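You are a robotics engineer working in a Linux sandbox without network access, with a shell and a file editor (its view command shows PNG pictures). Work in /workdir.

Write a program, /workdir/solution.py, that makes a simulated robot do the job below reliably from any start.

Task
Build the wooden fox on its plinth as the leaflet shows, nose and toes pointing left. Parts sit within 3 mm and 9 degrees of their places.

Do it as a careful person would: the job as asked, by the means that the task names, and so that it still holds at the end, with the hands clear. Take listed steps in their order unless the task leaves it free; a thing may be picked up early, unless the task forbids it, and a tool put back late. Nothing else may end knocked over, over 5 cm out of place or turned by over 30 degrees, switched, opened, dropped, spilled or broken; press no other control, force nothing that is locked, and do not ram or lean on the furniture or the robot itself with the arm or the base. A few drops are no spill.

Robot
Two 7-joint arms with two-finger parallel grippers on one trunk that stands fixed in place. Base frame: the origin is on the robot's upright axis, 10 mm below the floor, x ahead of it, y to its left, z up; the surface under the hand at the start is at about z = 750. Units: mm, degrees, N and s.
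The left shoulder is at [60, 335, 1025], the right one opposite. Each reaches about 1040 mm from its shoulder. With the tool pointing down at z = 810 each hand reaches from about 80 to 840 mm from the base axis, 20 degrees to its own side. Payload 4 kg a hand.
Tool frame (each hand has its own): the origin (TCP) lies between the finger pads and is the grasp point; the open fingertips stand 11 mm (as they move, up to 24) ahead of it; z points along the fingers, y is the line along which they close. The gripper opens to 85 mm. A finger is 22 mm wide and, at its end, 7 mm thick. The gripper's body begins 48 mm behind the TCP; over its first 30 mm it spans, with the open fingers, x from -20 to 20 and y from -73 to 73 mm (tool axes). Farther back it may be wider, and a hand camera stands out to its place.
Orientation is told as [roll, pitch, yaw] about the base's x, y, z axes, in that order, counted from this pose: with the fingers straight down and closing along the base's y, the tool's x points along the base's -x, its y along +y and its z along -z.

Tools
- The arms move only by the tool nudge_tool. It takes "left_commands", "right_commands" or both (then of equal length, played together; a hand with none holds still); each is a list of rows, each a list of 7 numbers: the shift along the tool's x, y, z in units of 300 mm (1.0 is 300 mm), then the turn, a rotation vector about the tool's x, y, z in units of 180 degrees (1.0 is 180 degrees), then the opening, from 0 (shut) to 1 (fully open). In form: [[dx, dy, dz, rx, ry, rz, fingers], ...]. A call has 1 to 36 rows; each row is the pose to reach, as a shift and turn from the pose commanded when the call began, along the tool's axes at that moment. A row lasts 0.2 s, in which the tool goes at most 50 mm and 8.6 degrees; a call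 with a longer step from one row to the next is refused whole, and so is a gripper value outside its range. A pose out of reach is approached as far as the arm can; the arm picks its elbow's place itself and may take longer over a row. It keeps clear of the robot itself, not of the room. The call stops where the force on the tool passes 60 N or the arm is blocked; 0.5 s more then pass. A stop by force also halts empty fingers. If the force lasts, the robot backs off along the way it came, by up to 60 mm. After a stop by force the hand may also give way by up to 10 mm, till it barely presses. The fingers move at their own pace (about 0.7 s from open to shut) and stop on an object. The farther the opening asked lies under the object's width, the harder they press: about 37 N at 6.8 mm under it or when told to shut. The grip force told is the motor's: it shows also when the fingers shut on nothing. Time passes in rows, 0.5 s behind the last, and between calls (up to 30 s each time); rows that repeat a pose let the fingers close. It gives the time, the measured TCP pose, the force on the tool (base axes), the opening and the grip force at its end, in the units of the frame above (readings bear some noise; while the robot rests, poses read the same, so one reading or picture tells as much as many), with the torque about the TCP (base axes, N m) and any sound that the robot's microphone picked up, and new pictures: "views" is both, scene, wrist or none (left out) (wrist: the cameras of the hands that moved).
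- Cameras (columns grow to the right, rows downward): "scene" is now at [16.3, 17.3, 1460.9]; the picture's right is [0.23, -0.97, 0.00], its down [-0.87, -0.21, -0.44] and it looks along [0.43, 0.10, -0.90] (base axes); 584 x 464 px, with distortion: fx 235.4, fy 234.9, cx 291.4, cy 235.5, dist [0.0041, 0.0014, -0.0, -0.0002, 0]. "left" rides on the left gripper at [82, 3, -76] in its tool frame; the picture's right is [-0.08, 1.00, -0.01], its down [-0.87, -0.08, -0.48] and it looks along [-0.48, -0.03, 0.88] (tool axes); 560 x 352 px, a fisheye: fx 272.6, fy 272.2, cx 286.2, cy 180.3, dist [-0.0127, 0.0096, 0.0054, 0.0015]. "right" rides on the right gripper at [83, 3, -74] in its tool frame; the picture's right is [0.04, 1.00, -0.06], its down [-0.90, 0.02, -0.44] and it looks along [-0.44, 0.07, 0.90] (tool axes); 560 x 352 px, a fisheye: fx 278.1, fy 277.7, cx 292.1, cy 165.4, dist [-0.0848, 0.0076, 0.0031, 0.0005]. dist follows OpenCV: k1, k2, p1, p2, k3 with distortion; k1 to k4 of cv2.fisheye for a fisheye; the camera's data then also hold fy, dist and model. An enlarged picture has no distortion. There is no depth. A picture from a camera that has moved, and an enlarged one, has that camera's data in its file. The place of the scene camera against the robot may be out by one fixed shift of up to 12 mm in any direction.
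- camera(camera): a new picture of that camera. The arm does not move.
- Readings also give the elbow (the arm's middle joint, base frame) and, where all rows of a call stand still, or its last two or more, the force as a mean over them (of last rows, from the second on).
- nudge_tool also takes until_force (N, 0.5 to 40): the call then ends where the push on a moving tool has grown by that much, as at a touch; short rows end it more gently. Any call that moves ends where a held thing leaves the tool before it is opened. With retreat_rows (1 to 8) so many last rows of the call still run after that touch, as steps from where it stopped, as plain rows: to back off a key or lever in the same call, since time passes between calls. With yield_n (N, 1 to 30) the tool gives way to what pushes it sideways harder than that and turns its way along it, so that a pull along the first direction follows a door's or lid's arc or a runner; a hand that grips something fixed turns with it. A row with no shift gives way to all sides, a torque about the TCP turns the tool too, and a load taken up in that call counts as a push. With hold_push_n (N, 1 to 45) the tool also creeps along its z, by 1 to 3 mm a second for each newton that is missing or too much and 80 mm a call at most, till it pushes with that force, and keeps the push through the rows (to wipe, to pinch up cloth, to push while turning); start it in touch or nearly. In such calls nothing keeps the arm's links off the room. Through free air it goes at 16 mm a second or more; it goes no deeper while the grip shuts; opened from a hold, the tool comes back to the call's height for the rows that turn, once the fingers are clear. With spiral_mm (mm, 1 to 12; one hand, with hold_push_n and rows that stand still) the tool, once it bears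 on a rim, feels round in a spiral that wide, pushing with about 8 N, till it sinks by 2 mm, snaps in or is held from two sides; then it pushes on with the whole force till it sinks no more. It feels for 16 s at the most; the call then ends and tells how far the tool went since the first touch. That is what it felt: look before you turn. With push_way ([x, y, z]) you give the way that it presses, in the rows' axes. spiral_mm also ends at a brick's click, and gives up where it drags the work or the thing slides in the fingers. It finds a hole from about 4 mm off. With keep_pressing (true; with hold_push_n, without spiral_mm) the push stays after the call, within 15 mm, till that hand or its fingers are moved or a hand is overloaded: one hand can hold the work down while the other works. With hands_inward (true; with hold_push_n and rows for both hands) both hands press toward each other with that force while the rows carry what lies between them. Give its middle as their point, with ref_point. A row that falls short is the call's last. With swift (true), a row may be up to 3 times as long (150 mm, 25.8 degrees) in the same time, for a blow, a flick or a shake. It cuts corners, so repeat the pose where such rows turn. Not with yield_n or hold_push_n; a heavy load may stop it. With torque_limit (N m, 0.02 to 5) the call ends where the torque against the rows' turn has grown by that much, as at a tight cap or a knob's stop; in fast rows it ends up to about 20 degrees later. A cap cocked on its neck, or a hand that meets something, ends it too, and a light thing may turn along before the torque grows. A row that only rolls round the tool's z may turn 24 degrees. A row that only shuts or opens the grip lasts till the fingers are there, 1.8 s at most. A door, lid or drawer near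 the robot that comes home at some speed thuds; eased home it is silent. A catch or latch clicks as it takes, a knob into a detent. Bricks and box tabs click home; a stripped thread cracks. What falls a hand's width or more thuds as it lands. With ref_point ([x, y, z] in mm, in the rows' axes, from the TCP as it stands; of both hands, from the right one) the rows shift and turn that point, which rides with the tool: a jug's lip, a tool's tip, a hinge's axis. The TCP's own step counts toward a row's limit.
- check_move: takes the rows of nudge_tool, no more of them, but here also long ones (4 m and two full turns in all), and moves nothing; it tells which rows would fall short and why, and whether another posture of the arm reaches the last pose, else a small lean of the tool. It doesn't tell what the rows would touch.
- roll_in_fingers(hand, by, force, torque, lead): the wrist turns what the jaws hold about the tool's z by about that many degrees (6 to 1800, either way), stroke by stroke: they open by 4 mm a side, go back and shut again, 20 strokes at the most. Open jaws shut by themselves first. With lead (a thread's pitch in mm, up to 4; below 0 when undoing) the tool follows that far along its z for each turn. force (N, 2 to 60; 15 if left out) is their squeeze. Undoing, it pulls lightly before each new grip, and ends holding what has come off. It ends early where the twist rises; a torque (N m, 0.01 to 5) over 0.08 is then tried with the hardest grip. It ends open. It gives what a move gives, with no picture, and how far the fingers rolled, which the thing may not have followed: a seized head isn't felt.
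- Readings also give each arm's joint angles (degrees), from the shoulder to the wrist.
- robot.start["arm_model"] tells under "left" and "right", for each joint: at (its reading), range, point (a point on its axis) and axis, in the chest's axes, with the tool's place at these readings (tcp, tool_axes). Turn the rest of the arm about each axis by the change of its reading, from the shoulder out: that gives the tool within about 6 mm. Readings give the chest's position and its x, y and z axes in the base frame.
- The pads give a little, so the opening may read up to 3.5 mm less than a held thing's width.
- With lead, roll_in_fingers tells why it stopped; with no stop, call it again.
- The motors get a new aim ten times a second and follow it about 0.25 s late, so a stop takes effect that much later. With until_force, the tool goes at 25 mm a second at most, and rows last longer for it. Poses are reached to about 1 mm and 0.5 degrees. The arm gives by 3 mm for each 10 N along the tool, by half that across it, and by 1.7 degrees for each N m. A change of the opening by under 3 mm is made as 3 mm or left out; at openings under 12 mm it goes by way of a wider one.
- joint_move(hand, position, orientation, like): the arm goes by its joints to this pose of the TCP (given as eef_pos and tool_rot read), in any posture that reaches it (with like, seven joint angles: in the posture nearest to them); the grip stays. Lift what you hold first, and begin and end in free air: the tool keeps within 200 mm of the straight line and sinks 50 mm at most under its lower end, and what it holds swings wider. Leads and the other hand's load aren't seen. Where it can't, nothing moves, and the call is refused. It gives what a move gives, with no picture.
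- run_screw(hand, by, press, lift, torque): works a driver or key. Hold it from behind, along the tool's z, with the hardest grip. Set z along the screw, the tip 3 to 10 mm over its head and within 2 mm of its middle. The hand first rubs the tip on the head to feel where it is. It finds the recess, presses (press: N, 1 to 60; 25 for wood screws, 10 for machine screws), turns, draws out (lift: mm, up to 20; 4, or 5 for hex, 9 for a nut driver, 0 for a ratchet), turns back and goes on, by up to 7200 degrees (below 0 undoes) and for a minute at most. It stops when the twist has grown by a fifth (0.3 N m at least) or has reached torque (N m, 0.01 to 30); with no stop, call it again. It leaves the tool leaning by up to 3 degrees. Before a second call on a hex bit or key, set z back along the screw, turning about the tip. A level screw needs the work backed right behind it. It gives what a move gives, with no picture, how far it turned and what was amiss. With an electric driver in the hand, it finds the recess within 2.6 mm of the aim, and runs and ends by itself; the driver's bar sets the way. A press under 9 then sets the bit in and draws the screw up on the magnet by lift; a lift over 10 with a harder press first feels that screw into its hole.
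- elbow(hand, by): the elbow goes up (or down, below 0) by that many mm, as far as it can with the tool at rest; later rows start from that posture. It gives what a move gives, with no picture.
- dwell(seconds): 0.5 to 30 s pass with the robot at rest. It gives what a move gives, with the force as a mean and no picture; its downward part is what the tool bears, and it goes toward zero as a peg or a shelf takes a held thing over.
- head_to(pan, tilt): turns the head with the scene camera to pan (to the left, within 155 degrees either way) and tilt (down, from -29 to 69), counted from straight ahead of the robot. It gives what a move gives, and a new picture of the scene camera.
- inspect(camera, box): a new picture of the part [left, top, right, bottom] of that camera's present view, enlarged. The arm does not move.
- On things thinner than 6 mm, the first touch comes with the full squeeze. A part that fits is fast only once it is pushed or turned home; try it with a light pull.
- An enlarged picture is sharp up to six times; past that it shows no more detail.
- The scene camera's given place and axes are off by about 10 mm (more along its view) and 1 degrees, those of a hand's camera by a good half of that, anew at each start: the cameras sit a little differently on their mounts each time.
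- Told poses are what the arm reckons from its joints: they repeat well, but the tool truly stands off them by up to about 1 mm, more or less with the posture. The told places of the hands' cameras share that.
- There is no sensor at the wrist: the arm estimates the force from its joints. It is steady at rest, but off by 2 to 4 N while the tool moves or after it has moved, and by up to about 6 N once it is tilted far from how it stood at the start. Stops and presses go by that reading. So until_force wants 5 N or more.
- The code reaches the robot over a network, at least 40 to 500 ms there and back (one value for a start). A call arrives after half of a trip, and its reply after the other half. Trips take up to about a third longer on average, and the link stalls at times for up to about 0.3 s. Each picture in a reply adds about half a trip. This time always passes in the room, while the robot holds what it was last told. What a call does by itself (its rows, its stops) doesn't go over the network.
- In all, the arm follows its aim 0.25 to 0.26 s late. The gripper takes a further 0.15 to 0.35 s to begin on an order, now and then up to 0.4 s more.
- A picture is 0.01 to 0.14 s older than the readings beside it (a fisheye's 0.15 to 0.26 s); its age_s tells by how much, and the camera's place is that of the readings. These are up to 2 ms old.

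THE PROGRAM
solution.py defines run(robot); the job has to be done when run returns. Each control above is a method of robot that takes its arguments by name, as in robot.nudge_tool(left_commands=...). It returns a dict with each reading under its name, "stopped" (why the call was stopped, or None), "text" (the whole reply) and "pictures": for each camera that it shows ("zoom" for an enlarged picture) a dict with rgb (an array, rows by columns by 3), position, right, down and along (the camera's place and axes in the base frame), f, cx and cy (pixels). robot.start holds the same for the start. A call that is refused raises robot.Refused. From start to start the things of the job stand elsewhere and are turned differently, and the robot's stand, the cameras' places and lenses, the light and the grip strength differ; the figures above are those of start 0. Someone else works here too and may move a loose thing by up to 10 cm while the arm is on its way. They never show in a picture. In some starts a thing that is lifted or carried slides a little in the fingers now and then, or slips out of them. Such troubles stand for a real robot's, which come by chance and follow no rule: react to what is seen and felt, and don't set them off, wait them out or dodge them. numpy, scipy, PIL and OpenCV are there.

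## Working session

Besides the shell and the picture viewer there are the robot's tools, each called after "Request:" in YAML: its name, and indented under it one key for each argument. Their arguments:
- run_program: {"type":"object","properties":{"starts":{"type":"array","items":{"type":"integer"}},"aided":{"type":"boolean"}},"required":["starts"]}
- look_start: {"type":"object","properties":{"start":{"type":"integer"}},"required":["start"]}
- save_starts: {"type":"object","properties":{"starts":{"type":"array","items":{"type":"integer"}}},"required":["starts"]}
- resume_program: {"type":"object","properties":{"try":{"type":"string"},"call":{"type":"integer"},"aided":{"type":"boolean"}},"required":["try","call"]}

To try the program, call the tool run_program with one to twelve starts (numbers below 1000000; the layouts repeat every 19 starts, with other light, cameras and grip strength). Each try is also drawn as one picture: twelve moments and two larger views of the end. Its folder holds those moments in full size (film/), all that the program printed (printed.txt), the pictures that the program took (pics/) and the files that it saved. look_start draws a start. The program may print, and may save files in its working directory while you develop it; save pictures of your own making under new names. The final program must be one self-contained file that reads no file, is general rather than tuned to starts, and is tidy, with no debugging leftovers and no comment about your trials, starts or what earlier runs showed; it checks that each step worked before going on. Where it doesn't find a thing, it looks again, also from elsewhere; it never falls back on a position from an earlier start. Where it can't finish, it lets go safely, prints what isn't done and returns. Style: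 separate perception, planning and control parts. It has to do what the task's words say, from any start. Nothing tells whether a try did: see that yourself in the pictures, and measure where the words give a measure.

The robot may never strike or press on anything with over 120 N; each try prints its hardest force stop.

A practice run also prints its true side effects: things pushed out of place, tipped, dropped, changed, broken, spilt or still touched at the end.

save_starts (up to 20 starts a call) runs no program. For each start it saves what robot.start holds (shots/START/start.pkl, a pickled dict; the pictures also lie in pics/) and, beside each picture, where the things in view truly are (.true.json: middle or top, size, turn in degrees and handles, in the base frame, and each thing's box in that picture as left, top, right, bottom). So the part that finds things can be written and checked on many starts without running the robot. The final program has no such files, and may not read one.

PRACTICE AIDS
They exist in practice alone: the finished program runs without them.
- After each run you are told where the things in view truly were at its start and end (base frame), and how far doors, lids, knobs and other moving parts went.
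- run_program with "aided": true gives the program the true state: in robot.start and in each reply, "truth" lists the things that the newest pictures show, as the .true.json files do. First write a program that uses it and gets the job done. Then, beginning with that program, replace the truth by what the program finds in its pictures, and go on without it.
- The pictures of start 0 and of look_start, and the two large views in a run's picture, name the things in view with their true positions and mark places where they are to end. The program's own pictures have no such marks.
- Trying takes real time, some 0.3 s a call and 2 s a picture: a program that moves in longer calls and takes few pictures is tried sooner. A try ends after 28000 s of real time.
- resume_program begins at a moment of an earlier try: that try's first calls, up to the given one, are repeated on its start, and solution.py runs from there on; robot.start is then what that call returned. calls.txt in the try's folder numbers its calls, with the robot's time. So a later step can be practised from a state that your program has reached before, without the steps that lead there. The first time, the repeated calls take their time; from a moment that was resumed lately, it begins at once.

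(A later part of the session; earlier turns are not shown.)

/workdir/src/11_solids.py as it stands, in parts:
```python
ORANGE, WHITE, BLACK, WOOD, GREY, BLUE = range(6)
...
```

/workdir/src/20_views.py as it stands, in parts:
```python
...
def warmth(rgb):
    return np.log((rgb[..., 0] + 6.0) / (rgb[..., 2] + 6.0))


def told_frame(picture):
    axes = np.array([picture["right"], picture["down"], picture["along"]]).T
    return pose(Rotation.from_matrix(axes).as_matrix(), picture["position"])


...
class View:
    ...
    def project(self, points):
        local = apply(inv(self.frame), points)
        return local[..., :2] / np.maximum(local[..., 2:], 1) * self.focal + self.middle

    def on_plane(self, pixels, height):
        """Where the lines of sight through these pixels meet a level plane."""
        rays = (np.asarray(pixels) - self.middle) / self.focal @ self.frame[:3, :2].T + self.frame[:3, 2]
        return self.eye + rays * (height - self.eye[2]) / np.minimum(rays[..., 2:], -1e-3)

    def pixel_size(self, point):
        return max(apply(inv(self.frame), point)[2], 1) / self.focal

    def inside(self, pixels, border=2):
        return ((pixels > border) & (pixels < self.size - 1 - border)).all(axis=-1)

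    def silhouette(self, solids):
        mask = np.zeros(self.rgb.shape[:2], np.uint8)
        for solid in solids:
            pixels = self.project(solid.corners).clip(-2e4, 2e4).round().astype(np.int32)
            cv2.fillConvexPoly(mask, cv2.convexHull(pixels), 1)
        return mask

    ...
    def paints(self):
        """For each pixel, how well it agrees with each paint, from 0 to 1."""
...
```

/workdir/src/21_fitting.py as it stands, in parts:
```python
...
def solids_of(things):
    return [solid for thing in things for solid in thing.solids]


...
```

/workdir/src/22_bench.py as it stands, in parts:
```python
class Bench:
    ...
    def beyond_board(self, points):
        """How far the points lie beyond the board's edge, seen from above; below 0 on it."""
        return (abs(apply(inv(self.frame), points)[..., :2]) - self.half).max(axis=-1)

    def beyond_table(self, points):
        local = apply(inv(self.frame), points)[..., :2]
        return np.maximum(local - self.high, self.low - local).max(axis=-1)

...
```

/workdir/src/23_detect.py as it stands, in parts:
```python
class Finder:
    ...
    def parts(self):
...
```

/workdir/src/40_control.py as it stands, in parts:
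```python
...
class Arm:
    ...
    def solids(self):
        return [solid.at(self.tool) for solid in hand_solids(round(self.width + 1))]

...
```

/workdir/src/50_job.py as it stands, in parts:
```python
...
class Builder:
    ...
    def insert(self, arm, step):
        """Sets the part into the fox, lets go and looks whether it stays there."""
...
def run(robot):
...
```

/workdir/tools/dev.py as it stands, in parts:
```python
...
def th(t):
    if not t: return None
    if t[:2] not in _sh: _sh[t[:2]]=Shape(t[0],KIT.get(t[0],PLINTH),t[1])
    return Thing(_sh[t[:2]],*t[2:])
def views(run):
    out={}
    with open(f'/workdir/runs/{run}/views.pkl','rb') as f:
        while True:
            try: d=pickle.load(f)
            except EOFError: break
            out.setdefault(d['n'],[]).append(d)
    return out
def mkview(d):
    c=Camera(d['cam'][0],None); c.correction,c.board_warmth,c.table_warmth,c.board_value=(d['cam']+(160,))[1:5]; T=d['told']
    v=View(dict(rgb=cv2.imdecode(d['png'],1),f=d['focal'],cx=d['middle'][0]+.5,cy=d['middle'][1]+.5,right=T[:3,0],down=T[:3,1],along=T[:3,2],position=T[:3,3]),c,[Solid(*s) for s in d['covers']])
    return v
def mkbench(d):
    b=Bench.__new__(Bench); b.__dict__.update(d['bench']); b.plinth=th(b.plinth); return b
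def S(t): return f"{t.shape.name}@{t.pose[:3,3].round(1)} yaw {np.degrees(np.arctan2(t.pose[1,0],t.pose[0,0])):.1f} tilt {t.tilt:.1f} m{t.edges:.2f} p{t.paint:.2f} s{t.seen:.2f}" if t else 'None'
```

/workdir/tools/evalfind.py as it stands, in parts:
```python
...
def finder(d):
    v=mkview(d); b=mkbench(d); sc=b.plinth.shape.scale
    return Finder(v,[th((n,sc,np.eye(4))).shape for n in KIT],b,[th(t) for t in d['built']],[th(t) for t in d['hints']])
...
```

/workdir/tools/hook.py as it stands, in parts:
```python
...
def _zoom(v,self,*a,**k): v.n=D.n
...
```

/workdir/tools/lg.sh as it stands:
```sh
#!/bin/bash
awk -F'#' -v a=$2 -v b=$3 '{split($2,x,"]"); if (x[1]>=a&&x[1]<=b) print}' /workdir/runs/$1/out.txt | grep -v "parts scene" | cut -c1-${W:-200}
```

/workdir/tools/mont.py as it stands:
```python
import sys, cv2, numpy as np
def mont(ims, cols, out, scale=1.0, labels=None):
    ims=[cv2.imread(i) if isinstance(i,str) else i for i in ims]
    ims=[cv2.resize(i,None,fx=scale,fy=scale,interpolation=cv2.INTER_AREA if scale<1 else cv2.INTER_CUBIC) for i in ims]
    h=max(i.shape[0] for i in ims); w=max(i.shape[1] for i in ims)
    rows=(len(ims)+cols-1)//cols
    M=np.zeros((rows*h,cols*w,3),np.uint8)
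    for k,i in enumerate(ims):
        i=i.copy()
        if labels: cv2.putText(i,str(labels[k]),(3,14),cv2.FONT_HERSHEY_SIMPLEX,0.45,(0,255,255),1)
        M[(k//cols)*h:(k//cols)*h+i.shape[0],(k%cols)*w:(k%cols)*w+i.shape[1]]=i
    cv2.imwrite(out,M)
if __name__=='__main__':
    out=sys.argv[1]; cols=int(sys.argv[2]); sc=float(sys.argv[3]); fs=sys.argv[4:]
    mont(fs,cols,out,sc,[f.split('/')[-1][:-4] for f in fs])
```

Request:
run_program:
  starts: [810000,810005]

```text
start 810000: the program ran to its end; ended at 998 s after 729 calls; force stops 0; side effects: none; picture: runs/030_start810000/film.png
truly, at the start (base frame, mm): black paw middle [314.0, -90.0, 764.0], turned -86.0 degrees; black paw middle [292.0, 483.0, 746.0], turned 180.0 degrees; black paw middle [246.0, -170.0, 764.0], turned 8.0 degrees; black paw middle [266.0, -242.0, 764.0], turned 126.0 degrees; foreleg block middle [300.0, 427.0, 766.0], turned -120.0 degrees; foreleg block middle [309.0, 495.0, 757.0], turned 2.0 degrees; thigh block middle [510.0, -233.0, 766.0], turned 112.0 degrees; thigh block middle [284.0, 125.0, 766.0], turned 15.0 degrees; chest block middle [362.0, 319.0, 764.0], turned 51.0 degrees; haunch block middle [306.0, -168.0, 764.0], turned 75.0 degrees; back block middle [498.0, 311.0, 757.0], turned -41.0 degrees; neck block middle [234.0, 335.0, 764.0], turned 135.0 degrees; fox head middle [537.0, 190.0, 766.0], turned -6.0 degrees; fox ear middle [189.0, 168.0, 744.0], turned 95.0 degrees; fox ear middle [446.0, -246.0, 764.0], turned 153.0 degrees; tail block middle [455.0, -111.0, 772.0], turned 32.0 degrees
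truly, at the end (base frame, mm): black paw middle [455.0, 133.0, 784.0], turned -90.0 degrees; black paw middle [417.0, 50.0, 784.0], turned -90.0 degrees; black paw middle [417.0, 133.0, 784.0], turned -90.0 degrees; black paw middle [454.0, 50.0, 784.0], turned -90.0 degrees; foreleg block middle [455.0, 128.0, 811.0], turned 90.0 degrees; foreleg block middle [417.0, 128.0, 811.0], turned -90.0 degrees; thigh block middle [417.0, 48.0, 811.0], turned -90.0 degrees; thigh block middle [455.0, 47.0, 811.0], turned -90.0 degrees; chest block middle [436.0, 121.0, 838.0], turned -90.0 degrees; haunch block middle [436.0, 51.0, 838.0], turned -90.0 degrees; back block middle [436.0, 84.0, 856.0], turned 90.0 degrees; neck block middle [436.0, 141.0, 863.0], turned -90.0 degrees; fox head middle [436.0, 157.0, 890.0], turned -90.0 degrees; fox ear middle [423.0, 143.0, 917.0], turned 90.0 degrees; fox ear middle [450.0, 143.0, 917.0], turned 90.0 degrees; tail block middle [436.0, 28.0, 871.0], turned -90.0 degrees
built 17 t 997.4 wall 978

start 810005: the program ran to its end; ended at 1647 s after 951 calls; force stops 0; side effects: none; picture: runs/030_start810005/film.png
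truly, at the start (base frame, mm): black paw middle [412.0, 258.0, 765.0], turned -51.0 degrees; black paw middle [493.0, 290.0, 765.0], turned 63.0 degrees; black paw middle [361.0, -243.0, 765.0], turned 60.0 degrees; black paw middle [377.0, -26.0, 765.0], turned -156.0 degrees; foreleg block middle [418.0, 339.0, 767.0], turned -25.0 degrees; foreleg block middle [425.0, 217.0, 767.0], turned 148.0 degrees; thigh block middle [603.0, -279.0, 767.0], turned 49.0 degrees; thigh block middle [397.0, 75.0, 767.0], turned -95.0 degrees; chest block middle [488.0, -138.0, 765.0], turned -152.0 degrees; haunch block middle [614.0, 240.0, 765.0], turned 10.0 degrees; back block middle [628.0, 453.0, 758.0], turned 116.0 degrees; neck block middle [398.0, 478.0, 762.0], turned -136.0 degrees; fox head middle [716.0, 271.0, 767.0], turned 168.0 degrees; fox ear middle [627.0, 310.0, 765.0], turned -22.0 degrees; fox ear middle [564.0, -178.0, 765.0], turned -78.0 degrees; tail block middle [589.0, -108.0, 773.0], turned 99.0 degrees
truly, at the end (base frame, mm): black paw middle [601.0, 132.0, 786.0], turned -96.0 degrees; black paw middle [554.0, 50.0, 786.0], turned -96.0 degrees; black paw middle [593.0, 46.0, 786.0], turned -96.0 degrees; black paw middle [563.0, 136.0, 786.0], turned -96.0 degrees; foreleg block middle [563.0, 130.0, 814.0], turned 84.0 degrees; foreleg block middle [601.0, 126.0, 814.0], turned 84.0 degrees; thigh block middle [592.0, 43.0, 814.0], turned -96.0 degrees; thigh block middle [554.0, 47.0, 814.0], turned -96.0 degrees; chest block middle [581.0, 121.0, 842.0], turned -96.0 degrees; haunch block middle [574.0, 49.0, 842.0], turned -96.0 degrees; back block middle [577.0, 83.0, 861.0], turned 84.0 degrees; neck block middle [583.0, 142.0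, 868.0], turned -95.0 degrees; fox head middle [585.0, 159.0, 896.0], turned -96.0 degrees; fox ear middle [597.0, 143.0, 924.0], turned -96.0 degrees; fox ear middle [569.0, 146.0, 924.0], turned 84.0 degrees; tail block middle [571.0, 25.0, 877.0], turned -96.0 degrees
built 17 t 1646.6 wall 1500
```

```bash
cd /workdir && W=260 tools/lg.sh 030_start810000 190 345 | grep -v "elbow\|feel" | head -50; cat tools/dev.py
```

```text
[281 256 #190]  locate paw@[286.7 466. 746.5] yaw 179.8 tilt 89.9 m0.86 p0.93 s1.00 miss [-0.08 -0.05 -0.03 -0.08 -0.09 -0.01]
[285 258 #192]  fingers 0 26.8 21.5 F [-1.7, 1.1, 0.2]
[299 273 #205]  locate paw@[436.4 408.3 771.8] yaw -40.1 tilt 0.2 m0.82 p0.96 s1.00 miss [-0.41 -0.06 -0.16 -0.15 -0.11 -0. ]
[302 277 #207]  fingers 40.8 41.2 0.1 F [-0.2, -2.5, 0.6]
[303 278 #208] STEP paw (80, -18)
[303 278 #208]  plan ('left', 'paw@[436.9 408.4 747.3] yaw -40.1 tilt 0.2 m0.00 p0.00 s0.00', ([ 3., 0., 36., 0., 10., 0.]), (16.5), 31, None)
[317 286 #219]  parts left paw@[437. 408.2 747.1] yaw -39.9 tilt 0.0 m0.90 p0.82 s1.00
[317 286 #219]  plan ('left', 'paw@[437. 408.2 747.1] yaw -39.9 tilt 0.0 m0.90 p0.82 s1.00', ([ 3., 0., 36., 0., 10., 0.]), (16.5), 31, None)
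[320 288 #221]  locate paw@[437.2 408.4 747. ] yaw -40.0 tilt 0.0 m0.89 p0.77 s1.00 miss [ 0.04 0.29 -0.17 0.02 0.02 -0.08]
[324 291 #223]  fingers 0 16.4 21.8 F [0.6, 0.0, -1.3]
[328 296 #226]  locate plinth@[435.3 128.1 747.1] yaw -90.2 tilt 0.0 m0.78 p0.90 s0.40 miss [ 0. 0.05 -0.17 -0.03 -0.01 0.01]
[328 296 #226]  locate paw@[454. 45.5 767. ] yaw -90.1 tilt 0.2 m0.84 p0.81 s0.83 miss [-0.11 0.25 -0.22 -0.03 0.09 -0.06]
[328 297 #227]  locate plinth@[435.6 128.1 747.3] yaw -90.3 tilt 0.1 m0.80 p1.00 s0.25 miss [-0.02 0.33 0.02 0.1 -0.04 -0.11]
[328 298 #228]  locate paw@[416.3 5. 812. ] yaw -90.1 tilt 0.5 m0.77 p0.80 s1.00 miss [-0.1 0.11 -0.24 -0.05 0.22 0.04]
[334 304 #232]  PUSH True [ 0.14 -0.21 -0.7 ] [-0.3, 0.1, 2.8]
[334 304 #233]  locate paw@[416.7 44.9 767.5] yaw -90.0 tilt 0.2 m0.78 p0.90 s0.91 miss [ 0.33 0.06 0.17 -0.04 0.26 0.03]
[336 306 #234]  fingers 23.4 23.6 0.0 F [-0.1, 0.1, -0.2]
[337 308 #236]  locate paw@[417. 45.3 767.4] yaw -89.9 tilt 0.1 m0.87 p0.73 s0.92 miss [-0.33 0.31 -0.15 -0.18 -0.1 0.1 ]
[337 308 #236]  BUILT paw [ 0.17 0.61 -0.62 -0.02 0.09 0.28]
[337 308 #236] STEP foreleg (0, 18)
[337 308 #236]  plan ('left', 'foreleg@[300. 427.3 747.4] yaw 59.8 tilt 0.0 m0.81 p0.96 s0.81', ([ 8., 0., 40., 0., 20., 0.]), (17.6), 32, None)
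[352 315 #246]  parts left foreleg@[299.4 427.4 747.1] yaw -120.4 tilt 0.0 m0.91 p0.95 s1.00
[352 316 #246]  plan ('left', 'foreleg@[299.4 427.4 747.1] yaw -120.4 tilt 0.0 m0.91 p0.95 s1.00', ([ -8., 0., 40., 0., -20., 0.]), (17.6), 32, None)
[362 321 #254]  parts left foreleg@[299.9 427.1 747. ] yaw 59.8 tilt 0.2 m0.95 p0.94 s1.00
[362 321 #254]  plan ('left', 'foreleg@[299.9 427.1 747. ] yaw 59.8 tilt 0.2 m0.95 p0.94 s1.00', ([ 8., 0., 40., 0., 20., 0.]), (17.6), 32, None)
[373 327 #263]  locate foreleg@[299.7 427.4 747.2] yaw 59.6 tilt 0.1 m0.96 p0.94 s1.00 miss [ 0.07 0.33 0.27 -0.09 0.08 -0.16]
[377 330 #265]  fingers 0 17.6 21.6 F [-0.5, -0.2, 0.9]
[393 344 #276]  locate plinth@[435.7 128.1 747.5] yaw -90.2 tilt 0.0 m0.76 p0.84 s0.69 miss [ 0.02 0.38 0.19 0.02 -0. 0.01]
[393 344 #276]  locate paw@[416.9 45.2 767.4] yaw -89.8 tilt 0.3 m0.88 p0.98 s0.18 miss [ 0.12 -0.13 0.09 -0.21 0.12 0.14]
[393 345 #277]  locate paw@[454.2 128.1 767.6] yaw -90.3 tilt 0.2 m0.86 p0.70 s1.00 miss [-0.01 0.12 0.37 -0.01 -0.01 -0.07]
[393 346 #278]  locate foreleg@[453.8 88.7 817.6] yaw -90.4 tilt 0.3 m0.87 p0.97 s1.00 miss [-0.45 0.14 -0.43 -0.04 0.21 0.01]
[398 351 #282]  PUSH True [ 0.33 -0.13 -0.41] [0.0, 0.3, 3.6]
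[398 352 #283]  locate foreleg@[454.4 127.8 792.2] yaw -90.3 tilt 0.3 m0.87 p0.97 s1.00 miss [ 0.2 0.14 0.17 -0.04 0.15 0.01]
[399 353 #284]  fingers 24.6 24.8 0.0 F [0.7, 0.2, 0.4]
[400 354 #286]  locate foreleg@[454.3 127.8 792.3] yaw -90.2 tilt 0.2 m0.97 p0.98 s1.00 miss [-0.03 -0.09 0.11 0.08 -0.05 0.01]
[400 354 #286]  BUILT foreleg [ 0.24 0.44 -0.51 -0.05 0.23 -0.06]
[400 354 #286] STEP foreleg (0, -18)
[400 355 #286]  plan ('left', 'foreleg@[304. 1.5 747.1] yaw 120.1 tilt 0.1 m0.00 p0.00 s0.00', ([ 0., 0., 39., 0., 0., 0.]), (17.6), 32, None)
[408 359 #293]  parts left foreleg@[304.2 1.6 747. ] yaw -59.8 tilt 0.1 m0.93 p0.94 s1.00
[408 360 #293]  plan ('left', 'foreleg@[304.2 1.6 747. ] yaw -59.8 tilt 0.1 m0.93 p0.94 s1.00', ([ 0., 0., 39., 0., 0., 180.]), (17.6), 32, None)
[411 361 #295]  locate foreleg@[304.1 1.7 747.4] yaw -59.8 tilt 0.1 m0.91 p0.96 s1.00 miss [-0.13 -0.07 0.39 -0.01 -0.02 0.02]
[415 364 #297]  fingers 0 17.6 21.6 F [-0.6, -0.7, -0.4]
[419 369 #300]  locate plinth@[435. 127.7 747.4] yaw -90.2 tilt 0.0 m0.82 p0.98 s0.63 miss [ 0.39 -0.32 0.14 0. -0.04 -0.01]
[419 369 #300]  locate foreleg@[454. 127.6 792.3] yaw -90.4 tilt 0.2 m0.93 p0.98 s1.00 miss [ 0.16 -0.35 0.01 -0.08 -0.38 -0.13]
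[419 369 #301]  locate paw@[416.1 128.6 767.2] yaw -89.9 tilt 0.3 m0.89 p0.97 s0.92 miss [ 0.01 -0.33 -0.55 0.01 -0.01 0.05]
[419 370 #302]  locate foreleg@[416.5 164.6 841.2] yaw -89.8 tilt 0.4 m0.74 p0.96 s1.00 miss [ 0.2 -0.14 -0.58 -0.03 -0.49 0.03]
[425 376 #306]  PUSH True [ 0.63 -0.69 0.28] [-0.2, 2.7, 2.0]
[425 377 #307]  locate foreleg@[416.9 128.1 792.3] yaw -90.3 tilt 0.2 m0.73 p0.96 s1.00 miss [-0.19 -0.07 0.01 -0.04 -0.23 0.01]
[426 379 #308]  fingers 24.6 24.8 0.1 F [-0.8, 2.0, -0.2]
[427 380 #310]  locate foreleg@[416.7 128.3 792.6] yaw -90.3 tilt 0.1 m0.92 p0.97 s1.00 miss [-0.24 -0.24 0.26 -0.06 0.02 -0.04]
"""loads src/ as one namespace for offline work"""
import glob,sys,pickle,time,json
sys.path.insert(0,'/workdir/tools')
from mont import mont
for _f in sorted(glob.glob('/workdir/src/*.py')): exec(compile(open(_f).read(),_f,'exec'))
np.set_printoptions(precision=2,suppress=True,linewidth=200)
def draw(view,things,others=(),gamma=0.7,text=True,r=8):
    im=np.ascontiguousarray((255*(view.rgb[...,::-1].clip(0,255)/255)**gamma).astype(np.uint8))
    for t in things:
        o=Outline(view,t,in_the_way(view.covers+solids_of([x for x in others if x is not t]),t,view.eye))
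        for q in o.pixels: cv2.circle(im,(int(q[0]*8),int(q[1]*8)),r,(0,255,0),-1,cv2.LINE_AA,3)
        if text and len(o.pixels): cv2.putText(im,f'{t.shape.name} {t.match:.2f}',(int(o.pixels[:,0].min()),max(30,int(o.pixels[:,1].min())-4)),0,0.55,(255,0,255),2)
    return im
def fk(st,side,q):
    m=st['arm_model'][side]; T=pose(np.array(st['chest axes']).T,st['chest position']); pts=[]
    for p,a,q0,qq in zip(m['point'],m['axis'],m['at'],q):
        pts.append(apply(T,p)); T=T@pose(turn(np.array(a),qq-q0),p)@shift(-np.array(p))
    return T@pose(np.array(m['tool_axes']).T,m['tcp']),np.array(pts)
_sh={}
def th(t):
    if not t: return None
    if t[:2] not in _sh: _sh[t[:2]]=Shape(t[0],KIT.get(t[0],PLINTH),t[1])
    return Thing(_sh[t[:2]],*t[2:])
def views(run):
    out={}
    with open(f'/workdir/runs/{run}/views.pkl','rb') as f:
        while True:
            try: d=pickle.load(f)
            except EOFError: break
            out.setdefault(d['n'],[]).append(d)
    return out
def mkview(d):
    c=Camera(d['cam'][0],None); c.correction,c.board_warmth,c.table_warmth,c.board_value=(d['cam']+(160,))[1:5]; T=d['told']
    v=View(dict(rgb=cv2.imdecode(d['png'],1),f=d['focal'],cx=d['middle'][0]+.5,cy=d['middle'][1]+.5,right=T[:3,0],down=T[:3,1],along=T[:3,2],position=T[:3,3]),c,[Solid(*s) for s in d['covers']])
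    return v
def mkbench(d):
    b=Bench.__new__(Bench); b.__dict__.update(d['bench']); b.plinth=th(b.plinth); return b
def S(t): return f"{t.shape.name}@{t.pose[:3,3].round(1)} yaw {np.degrees(np.arctan2(t.pose[1,0],t.pose[0,0])):.1f} tilt {t.tilt:.1f} m{t.edges:.2f} p{t.paint:.2f} s{t.seen:.2f}" if t else 'None'
```

```bash
cd /workdir && grep -n "neck" runs/030_start810005/out.txt | cut -c1-200 | head -30; cat tools/evalfind.py
```

```text
265:[508 493 #343] STEP neck (-10, 0)
301:[648 607 #410] TROUBLE no neck is to be seen
302:[648 607 #410] STEP neck (-10, 0)
345:[798 728 #484] TROUBLE no neck is to be seen
346:[798 728 #484] STEP neck (-10, 0)
391:[967 864 #573] TROUBLE no neck is to be seen
392:[967 864 #573] STEP neck (-10, 0)
428:[1109 984 #639] TROUBLE no neck is to be seen
429:[1109 984 #639] STEP neck (-10, 0)
470:[1256 1107 #711] TROUBLE no neck is to be seen
471:[1256 1107 #711] STEP neck (-10, 0)
500:[1339 1181 #754]  parts left chest@[401.8 403.6 824. ] yaw 169.1 tilt 80.1 m0.64 p0.82 s1.00; chest@[376.2 384.9 826.1] yaw -178.3 tilt 92.5 m0.68 p0.84 s0.85; chest@[370.5 329.2 826.4] yaw 178.4 
501:[1339 1182 #754]  plan ('left', 'neck@[400.9 475.7 744.1] yaw -135.4 tilt 17.0 m0.87 p0.94 s0.68', ([-11., 0., 26., 0., -20., 0.]), (38.9), 53, None)
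504:[1352 1191 #759]  parts left neck@[400.8 475.4 744.6] yaw -135.4 tilt 17.0 m0.82 p0.99 s1.00
505:[1352 1191 #759]  plan ('left', 'neck@[400.8 475.4 744.6] yaw -135.4 tilt 17.0 m0.82 p0.99 s1.00', ([-11., 0., 26., 0., -20., 0.]), (38.9), 53, None)
508:[1360 1196 #763]  locate neck@[400.8 475.4 744.9] yaw -135.4 tilt 17.0 m0.85 p0.99 s1.00 miss [-0.1 0.1 0.28 -0.06 0. -0.01]
515:[1371 1211 #770]  locate neck@[578.6 98.5 884.6] yaw -96.0 tilt 0.2 m0.82 p0.90 s1.00 miss [ 0.04 -0.16 0.37 -0.02 0.06 0.01]
518:[1378 1224 #775]  locate neck@[582.5 138.5 850.7] yaw -96.0 tilt 0.2 m0.80 p0.89 s0.99 miss [-0.02 -0.25 0.3 -0.03 -0.02 0.01]
520:[1380 1229 #778]  locate neck@[582.5 138.9 850.3] yaw -95.6 tilt 0.3 m0.88 p1.00 s0.96 miss [-0.42 0.03 -0.31 -0.1 0.2 0.33]
521:[1380 1229 #778]  BUILT neck [ 0.14 0.47 -0.96 -0.04 0.34 0.23]
534:[1405 1254 #793]  locate neck@[582.7 139.3 850.6] yaw -95.6 tilt 0.5 m0.89 p1.00 s1.00 miss [-0.36 0.09 0.27 0.06 0.14 0.07]
535:[1405 1255 #794]  locate neck@[582.6 139.2 850.6] yaw -95.6 tilt 0.4 m0.87 p0.99 s1.00 miss [-0.29 0.07 0.28 0.01 0.02 0.04]
"""evalfind.py scene|hand rerun(0/1) runs... : Finder results against the truth at the start"""
import sys; sys.path.insert(0,'/workdir/tools')
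from dev import *
import re, multiprocessing as mp
cv2.setNumThreads(1)
def truth(start):
    f=glob.glob(f'/workdir/shots/{start}/pics/*scene.true.json')
    out=[]
    for t in json.load(open(f[0]))['things']:
        out.append((next(k for k in ('paw','foreleg','thigh','chest','haunch','neck','head','ear','tail','back') if k in t['name'].split()),np.array(t['centre']),t['yaw'],t['tilt']))
    return out
def picks(run):
    out=[]; last=None
    for l in open(f'/workdir/runs/{run}/out.txt'):
        m=re.search(r'#(\d+)\] +locate (\w+)@\[([^\]]*)\]',l)
        if m: last=(int(m.group(1)),m.group(2),np.array(m.group(3).split(),float))
        if ' fingers ' in l and last: out.append(last)
    return out
def boxc(t): return apply(t.pose,(t.shape.corners.min(0)+t.shape.corners.max(0))/2)
def finder(d):
    v=mkview(d); b=mkbench(d); sc=b.plinth.shape.scale
    return Finder(v,[th((n,sc,np.eye(4))).shape for n in KIT],b,[th(t) for t in d['built']],[th(t) for t in d['hints']])
def one(a):
    run,kind,rerun=a; T=truth(run.split('start')[1]); P=picks(run); res=[]; seen=set()
    for n,ds in views(run).items():
        for d in ds:
            if d['kind']!='find' or (d['cam'][0]=='scene')!=(kind=='scene'): continue
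            key=tuple(d['middle'].round(-1))+tuple((d['told'][:3,3]/15).round())+tuple((d['told'][:3,2]*10).round())
            if key in seen or n>int(__import__('os').environ.get('MAXN',420)): continue
            seen.add(key)
            v=mkview(d); t0=time.time(); F=finder(d).parts() if rerun else [th(t) for t in d['result']]; dt=time.time()-t0
            res.append(('time',dt)); used=set()
            for name,c,yaw,tilt in T:
                if any(k<n and nm==name and norm((p-c)[:2])<30 for k,nm,p in P): continue
                near=[f for f in F if norm((boxc(f)-c)[:2])<14]; used|=set(near)
                if not v.inside(v.project(c),(th((name,1,np.eye(4))).shape.radius+3)/v.pixel_size(c)) or not unhidden(c[None],v.covers,v.eye)[0]: continue
                if not near: res.append(('miss',run,n,name,c)); continue
                f=near[0]; dy=(np.degrees(np.arctan2(f.pose[1,0],f.pose[0,0]))-yaw+180)%360-180
                if f.shape.reversible: dy=(dy+90)%180-90
                e=boxc(f)-c
                k='name' if f.shape.name!=name else 'turn' if abs(f.tilt-tilt)>10 or (tilt<45 and abs(dy)>12) else 'place' if norm(e)>(3.5 if kind!='scene' else 12) else 'ok'
                res.append((k,run,n,name,f.shape.name,round(float(f.match),2),round(dy),round(f.tilt),tilt,e.round(1)))
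            for f in F:
                if f not in used and f.shape.name!='tip': res.append(('extra',run,n,S(f)))
    return res
if __name__=='__main__':
    with mp.Pool(2) as p: R=sum(p.map(one,[(r.split('/')[-1],sys.argv[1],int(sys.argv[2])) for r in sys.argv[3:]],1),[])
    from collections import Counter
    print(Counter(r[0] for r in R),'sec/view',np.mean([r[1] for r in R if r[0]=='time']).round(1),'ok match pct 1,5,25,50',np.percentile([r[5] for r in R if r[0]=='ok'],[1,5,25,50]))
    for r in sorted((r for r in R if r[0] not in('ok','time')),key=lambda r:r[0])[:int(__import__('os').environ.get('N',60))]: print(*r)
```

```bash
cd /workdir && cat > tmp/n1.py <<'E'
import sys; sys.path.insert(0,'tools')
from evalfind import *
V=views('030_start810005'); c=np.array([398,478,762.]); ims=[];lab=[]
for n in sorted(V):
    for d in V[n]:
        if d['kind']=='find' and (n<490 or 750<n<760):
            v=mkview(d); p=v.project(c)
            if v.inside(p,10):
                r=int(45/v.pixel_size(c)); F=finder(d)
                def crop(im): return cv2.resize(cv2.getRectSubPix(im,(2*r,2*r),tuple(map(float,p))),(160,160))
                pa=(F.paints[...,::-1]*255).astype(np.uint8); pa[F.blind]=128
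                ims.append(np.vstack([crop(v.rgb[...,::-1].astype(np.uint8).copy()),crop(pa.copy())])); lab.append(f"{n} {d['cam'][0]}")
                print(n,d['cam'][0],np.round(d['cam'][2:],2),[S(th(t))[:40] for t in d['result'] if norm(t[2][:2,3]-c[:2])<40],[t[0] for t in d['hints'] if norm(t[2][:2,3]-c[:2])<40])
mont(ims,8,'tmp/m.png',1.0,lab)
E
python3 tmp/n1.py; sed -n 265,302p runs/030_start810005/out.txt | grep -v elbow | cut -c1-150
```

```text
59 scene [-0.25  0.02  0.  ] [] []
61 scene [-0.25  0.02  0.  ] [] []
351 scene [-0.25  0.02  0.  ] [] []
353 scene [-0.25  0.02  0.  ] [] []
378 left [ -0.26   0.21 167.02] [] []
382 left [ -0.26   0.21 167.02] [] []
418 scene [-0.25  0.02  0.  ] [] []
420 scene [-0.25  0.02  0.  ] [] []
455 left [ -0.26   0.21 167.02] [] []
754 left [ -0.26   0.21 167.02] ['neck@[400.9 475.7 744.1] yaw -135.4 tilt'] []
759 left [ -0.26   0.21 167.02] ['neck@[400.8 475.4 744.6] yaw -135.4 tilt'] ['neck']
[508 493 #343] STEP neck (-10, 0)
[512 496 #345]  parts scene tip@[ 527.9 -248.3 747.6] yaw -34.3 tilt 0.0 m0.60 p1.00 s0.81
[512 498 #346]  parts scene tip@[ 527.7 -248.3 747.6] yaw -34.1 tilt 0.0 m0.66 p0.99 s0.67
[512 500 #347]  parts scene tip@[ 528. -248.3 747.5] yaw -34.4 tilt 0.0 m0.67 p0.99 s1.00; tail@[ 592.7 -113.4 747.3] yaw 100.0 tilt 0.2 m0.77 p0.89 s
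[512 503 #348]  parts scene tail@[ 593. -113.7 747.2] yaw 99.9 tilt 0.2 m0.76 p0.91 s1.00; ear@[ 567.3 -177. 747.6] yaw 102.1 tilt 0.0 m0.85 p0.90 s0.
[512 507 #349]  parts scene ear@[625.1 310. 747.5] yaw 157.1 tilt 0.1 m0.84 p0.64 s1.00; tip@[586.2 172.7 788.8] yaw -4.8 tilt 108.9 m0.55 p0.91 s0.54
[512 509 #350]  parts scene head@[707.6 279. 738.7] yaw 168.7 tilt 0.1 m0.79 p0.97 s0.52; tail@[ 592.1 -113.5 747.6] yaw 99.3 tilt 0.1 m0.81 p0.94 s0.
[512 512 #351]  parts scene ear@[625. 310. 747.5] yaw 157.2 tilt 0.1 m0.84 p0.63 s1.00
[512 515 #352]  parts scene head@[707.5 278.9 738.9] yaw 168.8 tilt 0.1 m0.84 p0.93 s1.00; ear@[625.1 310. 747.5] yaw 157.1 tilt 0.1 m0.85 p0.83 s1.00
[512 517 #353]  parts scene 
[512 520 #354]  parts scene 
[512 520 #354] SURVEY 6 ['ear', 'ear', 'head', 'tail', 'tip', 'tip']
[532 522 #356]  parts right 
[536 525 #358]  parts right tip@[ 523. -248.6 747.7] yaw -35.8 tilt 0.2 m0.77 p0.99 s1.00; ear@[ 561.7 -174.4 742.7] yaw 101.8 tilt 0.7 m0.79 p0.87 s0
[540 528 #360]  parts right ear@[ 565.2 -178.2 743.1] yaw -78.1 tilt 1.1 m0.84 p0.91 s0.89
[544 531 #362]  parts right tail@[ 589.1 -113.6 746.4] yaw 98.5 tilt 0.1 m0.74 p0.89 s1.00; tip@[ 522.9 -248.9 747.6] yaw -36.0 tilt 0.0 m0.78 p1.00 s
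[556 538 #368]  parts left 
[564 543 #371]  parts right tail@[ 589.2 -115. 746.7] yaw 98.1 tilt 0.1 m0.82 p0.86 s1.00
[572 549 #374]  parts left 
[577 552 #376]  parts left head@[700.6 274.9 747.5] yaw 168.7 tilt 0.0 m0.80 p0.95 s0.59; ear@[626.4 310.4 747.5] yaw -21.0 tilt 0.0 m0.80 p0.86 s0.62
[581 556 #378]  parts left 
[585 560 #380]  parts left head@[700.5 274.5 746.7] yaw 168.4 tilt 0.1 m0.73 p0.95 s1.00; ear@[625.2 309.9 743.9] yaw -22.2 tilt 0.9 m0.76 p0.84 s1.00
[590 563 #382]  parts left 
[594 566 #384]  parts left ear@[626. 309.1 747.3] yaw -23.5 tilt 0.1 m0.69 p0.87 s0.89
[601 570 #387]  parts right 
[604 572 #389]  parts right 
[608 574 #391]  parts right 
[610 576 #393]  parts right 
[613 579 #395]  parts right 
[617 582 #397]  parts right 
[627 588 #400]  parts left 
[631 592 #402]  parts left 
[635 595 #404]  parts left 
[639 598 #406]  parts left 
[644 603 #408]  parts left 
[648 607 #410]  parts left 
[648 607 #410] TROUBLE no neck is to be seen
[648 607 #410] STEP neck (-10, 0)
```

View /workdir/tmp/m.png

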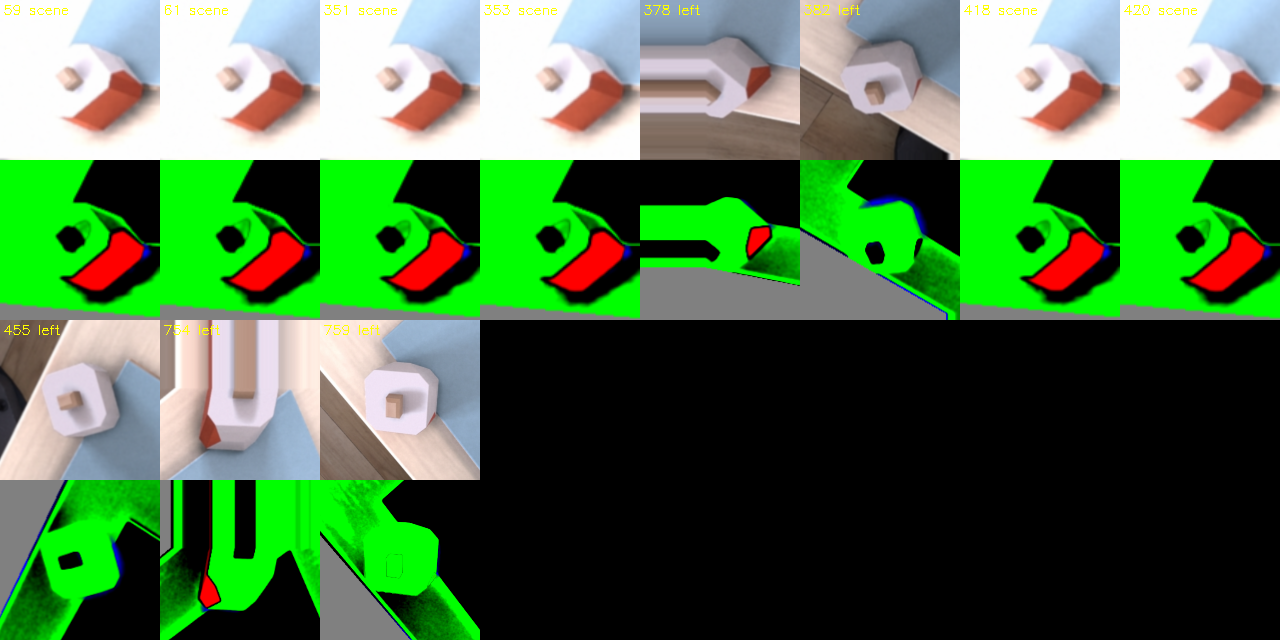

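```bash
cd /workdir && cat > tmp/n2.py <<'E'
import sys; sys.path.insert(0,'tools')
from evalfind import *
def one(run):
    V=views(run); acc={}
    for n in sorted(V):
        for d in V[n]:
            if d['kind']!='find' or n>700: continue
            v=mkview(d); b=mkbench(d); k='s' if d['cam'][0]=='scene' else d['cam'][0][0]
            px=np.dstack(np.meshgrid(*[np.arange(0,s,3) for s in v.size])); pl=v.on_plane(px,b.height-b.THICKNESS)
            res=[th(t) for t in d['result']]
            cov=v.silhouette(v.covers+solids_of(res))[::3,::3]>0
            tab=(b.beyond_board(pl)>6)&(b.beyond_table(pl)<-6)&~cov
            sm=cv2.GaussianBlur(v.rgb,(0,0),0.8)[::3,::3]; w=warmth(sm); P=v.paints[::3,::3]
            a=acc.setdefault(k,dict(t=[],w=[],tw=[],sat=[],k=[],cam=d['cam'][2:4]))
            a['t']+=list(w[tab][::5]); a['tw']+=list(P[tab][::5,WHITE]>0.5); a['sat']+=list(sm[tab][::5].min(1)>235)
            for t in res:
                m=cv2.erode(v.silhouette(t.solids[:1]),np.ones((5,5)))[::3,::3]>0
                if t.match>0.7 and t.shape.name=='tip': a['w']+=list(w[m])
                if t.match>0.7 and t.shape.name=='paw': a['k']+=list(P[m][:,BLACK]>0.5)
    s=run[4:].replace('start','')
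    for k in 'sl':
        a=acc[k]; W=a['w'] or (acc['r']['w'] if k=='l' else [9]) or [9]
        s+=f" | {k} cam{a['cam'][0]:.2f} {a['cam'][1]:.2f} tab {np.percentile(a['t'],[5,25,50]).round(2)} asW {np.mean(a['tw']):.2f} sat {np.mean(a['sat']):.2f} W{'' if a['w'] else '*'} {np.percentile(W,[50,90]).round(2)}"
    return ' '.join(s.split()).replace('0.','.')
with mp.Pool(2) as p:
    for s in p.map(one,[r[5:] for r in sorted(glob.glob('runs/02[126]*')+glob.glob('runs/030*'))],1): print(s)
E
timeout 560 python3 tmp/n2.py
```

```text
2013 | s cam-.22 .26 tab [.24 .25 .27] asW .02 sat .00 W [.05 .09] | l cam-.26 .23 tab [.21 .23 .25] asW .03 sat .01 W* [.04 .08]
2014 | s cam-.22 .17 tab [.15 .16 .17] asW .02 sat .00 W [.05 .06] | l cam-.19 .20 tab [.2 .2 .21] asW .00 sat .00 W* [.03 .04]
2015 | s cam-.27 .30 tab [.2 .25 .3 ] asW .15 sat .00 W [.05 .07] | l cam-.34 .23 tab [.21 .24 .25] asW .01 sat .00 W* [-.08 -.05]
2016 | s cam-.20 .20 tab [.07 .18 .2 ] asW .05 sat .00 W [.04 .06] | l cam-.19 .20 tab [.18 .19 .19] asW .01 sat .00 W* [.1 .13]
2017 | s cam-.15 .37 tab [.35 .36 .37] asW .02 sat .00 W [.14 .16] | l cam-.15 .36 tab [.36 .36 .37] asW .01 sat .00 W* [-. .03]
2018 | s cam-.14 .24 tab [.22 .25 .26] asW .03 sat .00 W [.1 .14] | l cam-.28 .11 tab [.12 .13 .13] asW .00 sat .00 W* [.1 .13]
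2019 | s cam-.38 .12 tab [.07 .11 .13] asW .03 sat .00 W [-.06 -.05] | l cam-.37 .13 tab [.08 .11 .13] asW .03 sat .03 W* [.04 .07]
2020 | s cam-.31 .05 tab [-.04 -. . ] asW .65 sat .61 W [-.03 -. ] | l cam-.41 -.04 tab [-.35 .09 .1 ] asW .01 sat .00 W* [9. 9.]
2021 | s cam-.19 .27 tab [.25 .26 .27] asW .02 sat .00 W [.05 .06] | l cam-.14 .32 tab [.3 .31 .32] asW .00 sat .00 W* [.05 .06]
2022 | s cam-.16 .25 tab [.14 .24 .26] asW .04 sat .00 W [.09 .14] | l cam-.15 .26 tab [.23 .27 .28] asW .02 sat .00 W [.12 .14]
2023 | s cam-.27 .18 tab [.14 .16 .19] asW .02 sat .00 W [-.03 -.02] | l cam-.30 .15 tab [.11 .13 .16] asW .00 sat .00 W* [-.07 -.04]
2026 | s cam-.28 .12 tab [.1 .11 .12] asW .02 sat .00 W [-.02 .03] | l cam-.28 .12 tab [.11 .11 .12] asW .00 sat .00 W* [.07 .11]
2020 | s cam-.31 .05 tab [-.04 -. . ] asW .64 sat .61 W [-.03 -. ] | l cam-.41 .12 tab [-.31 .09 .1 ] asW .01 sat .00 W* [.02 .05]
40005 | s cam-.18 .35 tab [.34 .35 .35] asW .01 sat .00 W [.15 .26] | l cam-.20 .34 tab [.32 .33 .34] asW .01 sat .00 W* [.24 .28]
40006 | s cam-.15 .23 tab [.13 .21 .23] asW .05 sat .00 W [.09 .11] | l cam-.19 .21 tab [.17 .18 .19] asW .04 sat .00 W* [.12 .14]
40008 | s cam-.26 .18 tab [.15 .16 .18] asW .02 sat .00 W [.02 .06] | l cam-.30 .16 tab [.13 .14 .14] asW .00 sat .00 W* [.02 .06]
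40009 | s cam-.26 .24 tab [.21 .23 .25] asW .03 sat .00 W [-.01 .02] | l cam-.33 .20 tab [.17 .18 .19] asW .00 sat .00 W* [.04 .15]
40010 | s cam-.25 .16 tab [.14 .15 .16] asW .03 sat .00 W [.02 .04] | l cam-.28 .15 tab [.13 .14 .15] asW .02 sat .00 W* [-. .02]
40011 | s cam-.10 .34 tab [.25 .34 .35] asW .07 sat .00 W [.22 .24] | l cam-.25 .22 tab [.2 .2 .21] asW .01 sat .00 W [.09 .11]
40012 | s cam-.24 .16 tab [.14 .15 .16] asW .04 sat .00 W* [9. 9.] | l cam-.33 .10 tab [.08 .08 .09] asW .00 sat .00 W [-. .02]
700013 | s cam-.27 .13 tab [-. .12 .13] asW .08 sat .00 W [-.01 -.01] | l cam-.25 .16 tab [.05 .13 .15] asW .18 sat .08 W* [.04 .05]
700018 | s cam-.20 .22 tab [.05 .21 .22] asW .05 sat .00 W [.03 .08] | l cam-.29 .17 tab [.13 .14 .15] asW .01 sat .00 W* [.1 .14]
700019 | s cam-.27 .19 tab [.16 .17 .19] asW .01 sat .00 W [-.02 .01] | l cam-.20 .27 tab [.23 .24 .25] asW .00 sat .00 W* [.09 .13]
700020 | s cam-.20 .15 tab [.13 .15 .16] asW .04 sat .00 W [.04 .06] | l cam-.20 .18 tab [.16 .17 .17] asW .01 sat .00 W* [.06 .09]
500007 | s cam-.16 .23 tab [.11 .22 .23] asW .06 sat .00 W [.08 .1 ] | l cam-.20 .22 tab [.19 .2 .21] asW .01 sat .00 W* [. .03]
810000 | s cam-.12 .28 tab [.22 .26 .28] asW .07 sat .00 W [.1 .12] | l cam-.12 .29 tab [.23 .27 .28] asW .06 sat .00 W* [.13 .16]
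810005 | s cam-.25 .02 tab [-. . .07] asW .49 sat .48 W* [9. 9.] | l cam-.26 .21 tab [-.04 .14 .16] asW .37 sat .02 W* [-.04 -.01]
```

```bash
cd /workdir && cat > tmp/n3.py <<'E'
import sys; sys.path.insert(0,'tools')
from evalfind import *
V=views('030_start810000')
D={}
for n in sorted(V):
    for d in V[n]:
        if d['kind']=='find' and n<225: D[d['cam'][0]]=d
def load(n,side):
    f=f'runs/029_start810000/pics/{n}_zoom'; j=json.load(open(f+'.json')); d=dict(D[side])
    d.update(png=cv2.imencode('.png',cv2.imread(f+'.png')[...,::-1])[1],focal=j['f'],middle=np.array([j['cx'],j['cy']])-.5,told=told_frame(j),covers=[],hints=[],built=D['left']['built'])
    return d
if __name__=='__main__':
    print(json.load(open('runs/029_start810000/pics/255_zoom.json')).keys(),{k:np.round(d['cam'][2:],2) for k,d in D.items()})
    ims=[]
    for n in (238,255,259,280,297,303,323,325,344,363):
        im=cv2.imread(f'runs/029_start810000/pics/{n}_zoom.png')
        for side in ('left',):
            d=load(n,side); F=finder(d); r=F.parts(); print(n,side,np.median(im.reshape(-1,3),axis=0),[S(t) for t in r if t.shape.name in('paw','ear')])
        pa=(F.paints[...,::-1]*255).astype(np.uint8)
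        ims.append(np.vstack([cv2.resize(x,(260,260))[65:195,65:195] for x in (im,pa)]))
    mont(ims,10,'tmp/m.png')
E
python3 tmp/n3.py
```

```text
dict_keys(['position', 'right', 'down', 'along', 'f', 'cx', 'cy', 'age_s']) {'scene': array([-0.12,  0.28,  0.  ]), 'left': array([ -0.12,   0.29, 139.05], dtype=float32), 'right': array([ -0.11,   0.29, 105.86], dtype=float32)}
238 left [174. 208. 232.] ['paw@[286.7 466.  746.5] yaw 180.0 tilt 90.0 m0.90 p0.99 s1.00']
255 left [132. 127. 117.] []
259 left [143. 137. 128.] []
280 left [129. 123. 115.] []
297 left [136. 131. 122.] ['paw@[340.3 -67.  755. ] yaw 99.8 tilt 90.1 m0.82 p0.63 s1.00']
303 left [123. 119. 111.] []
323 left [129. 124. 115.] ['paw@[340.6 -67.5 754.9] yaw 99.2 tilt 90.1 m0.82 p0.63 s1.00']
325 left [147. 141. 131.] []
344 left [129. 123. 114.] []
363 left [144. 138. 129.] []
```

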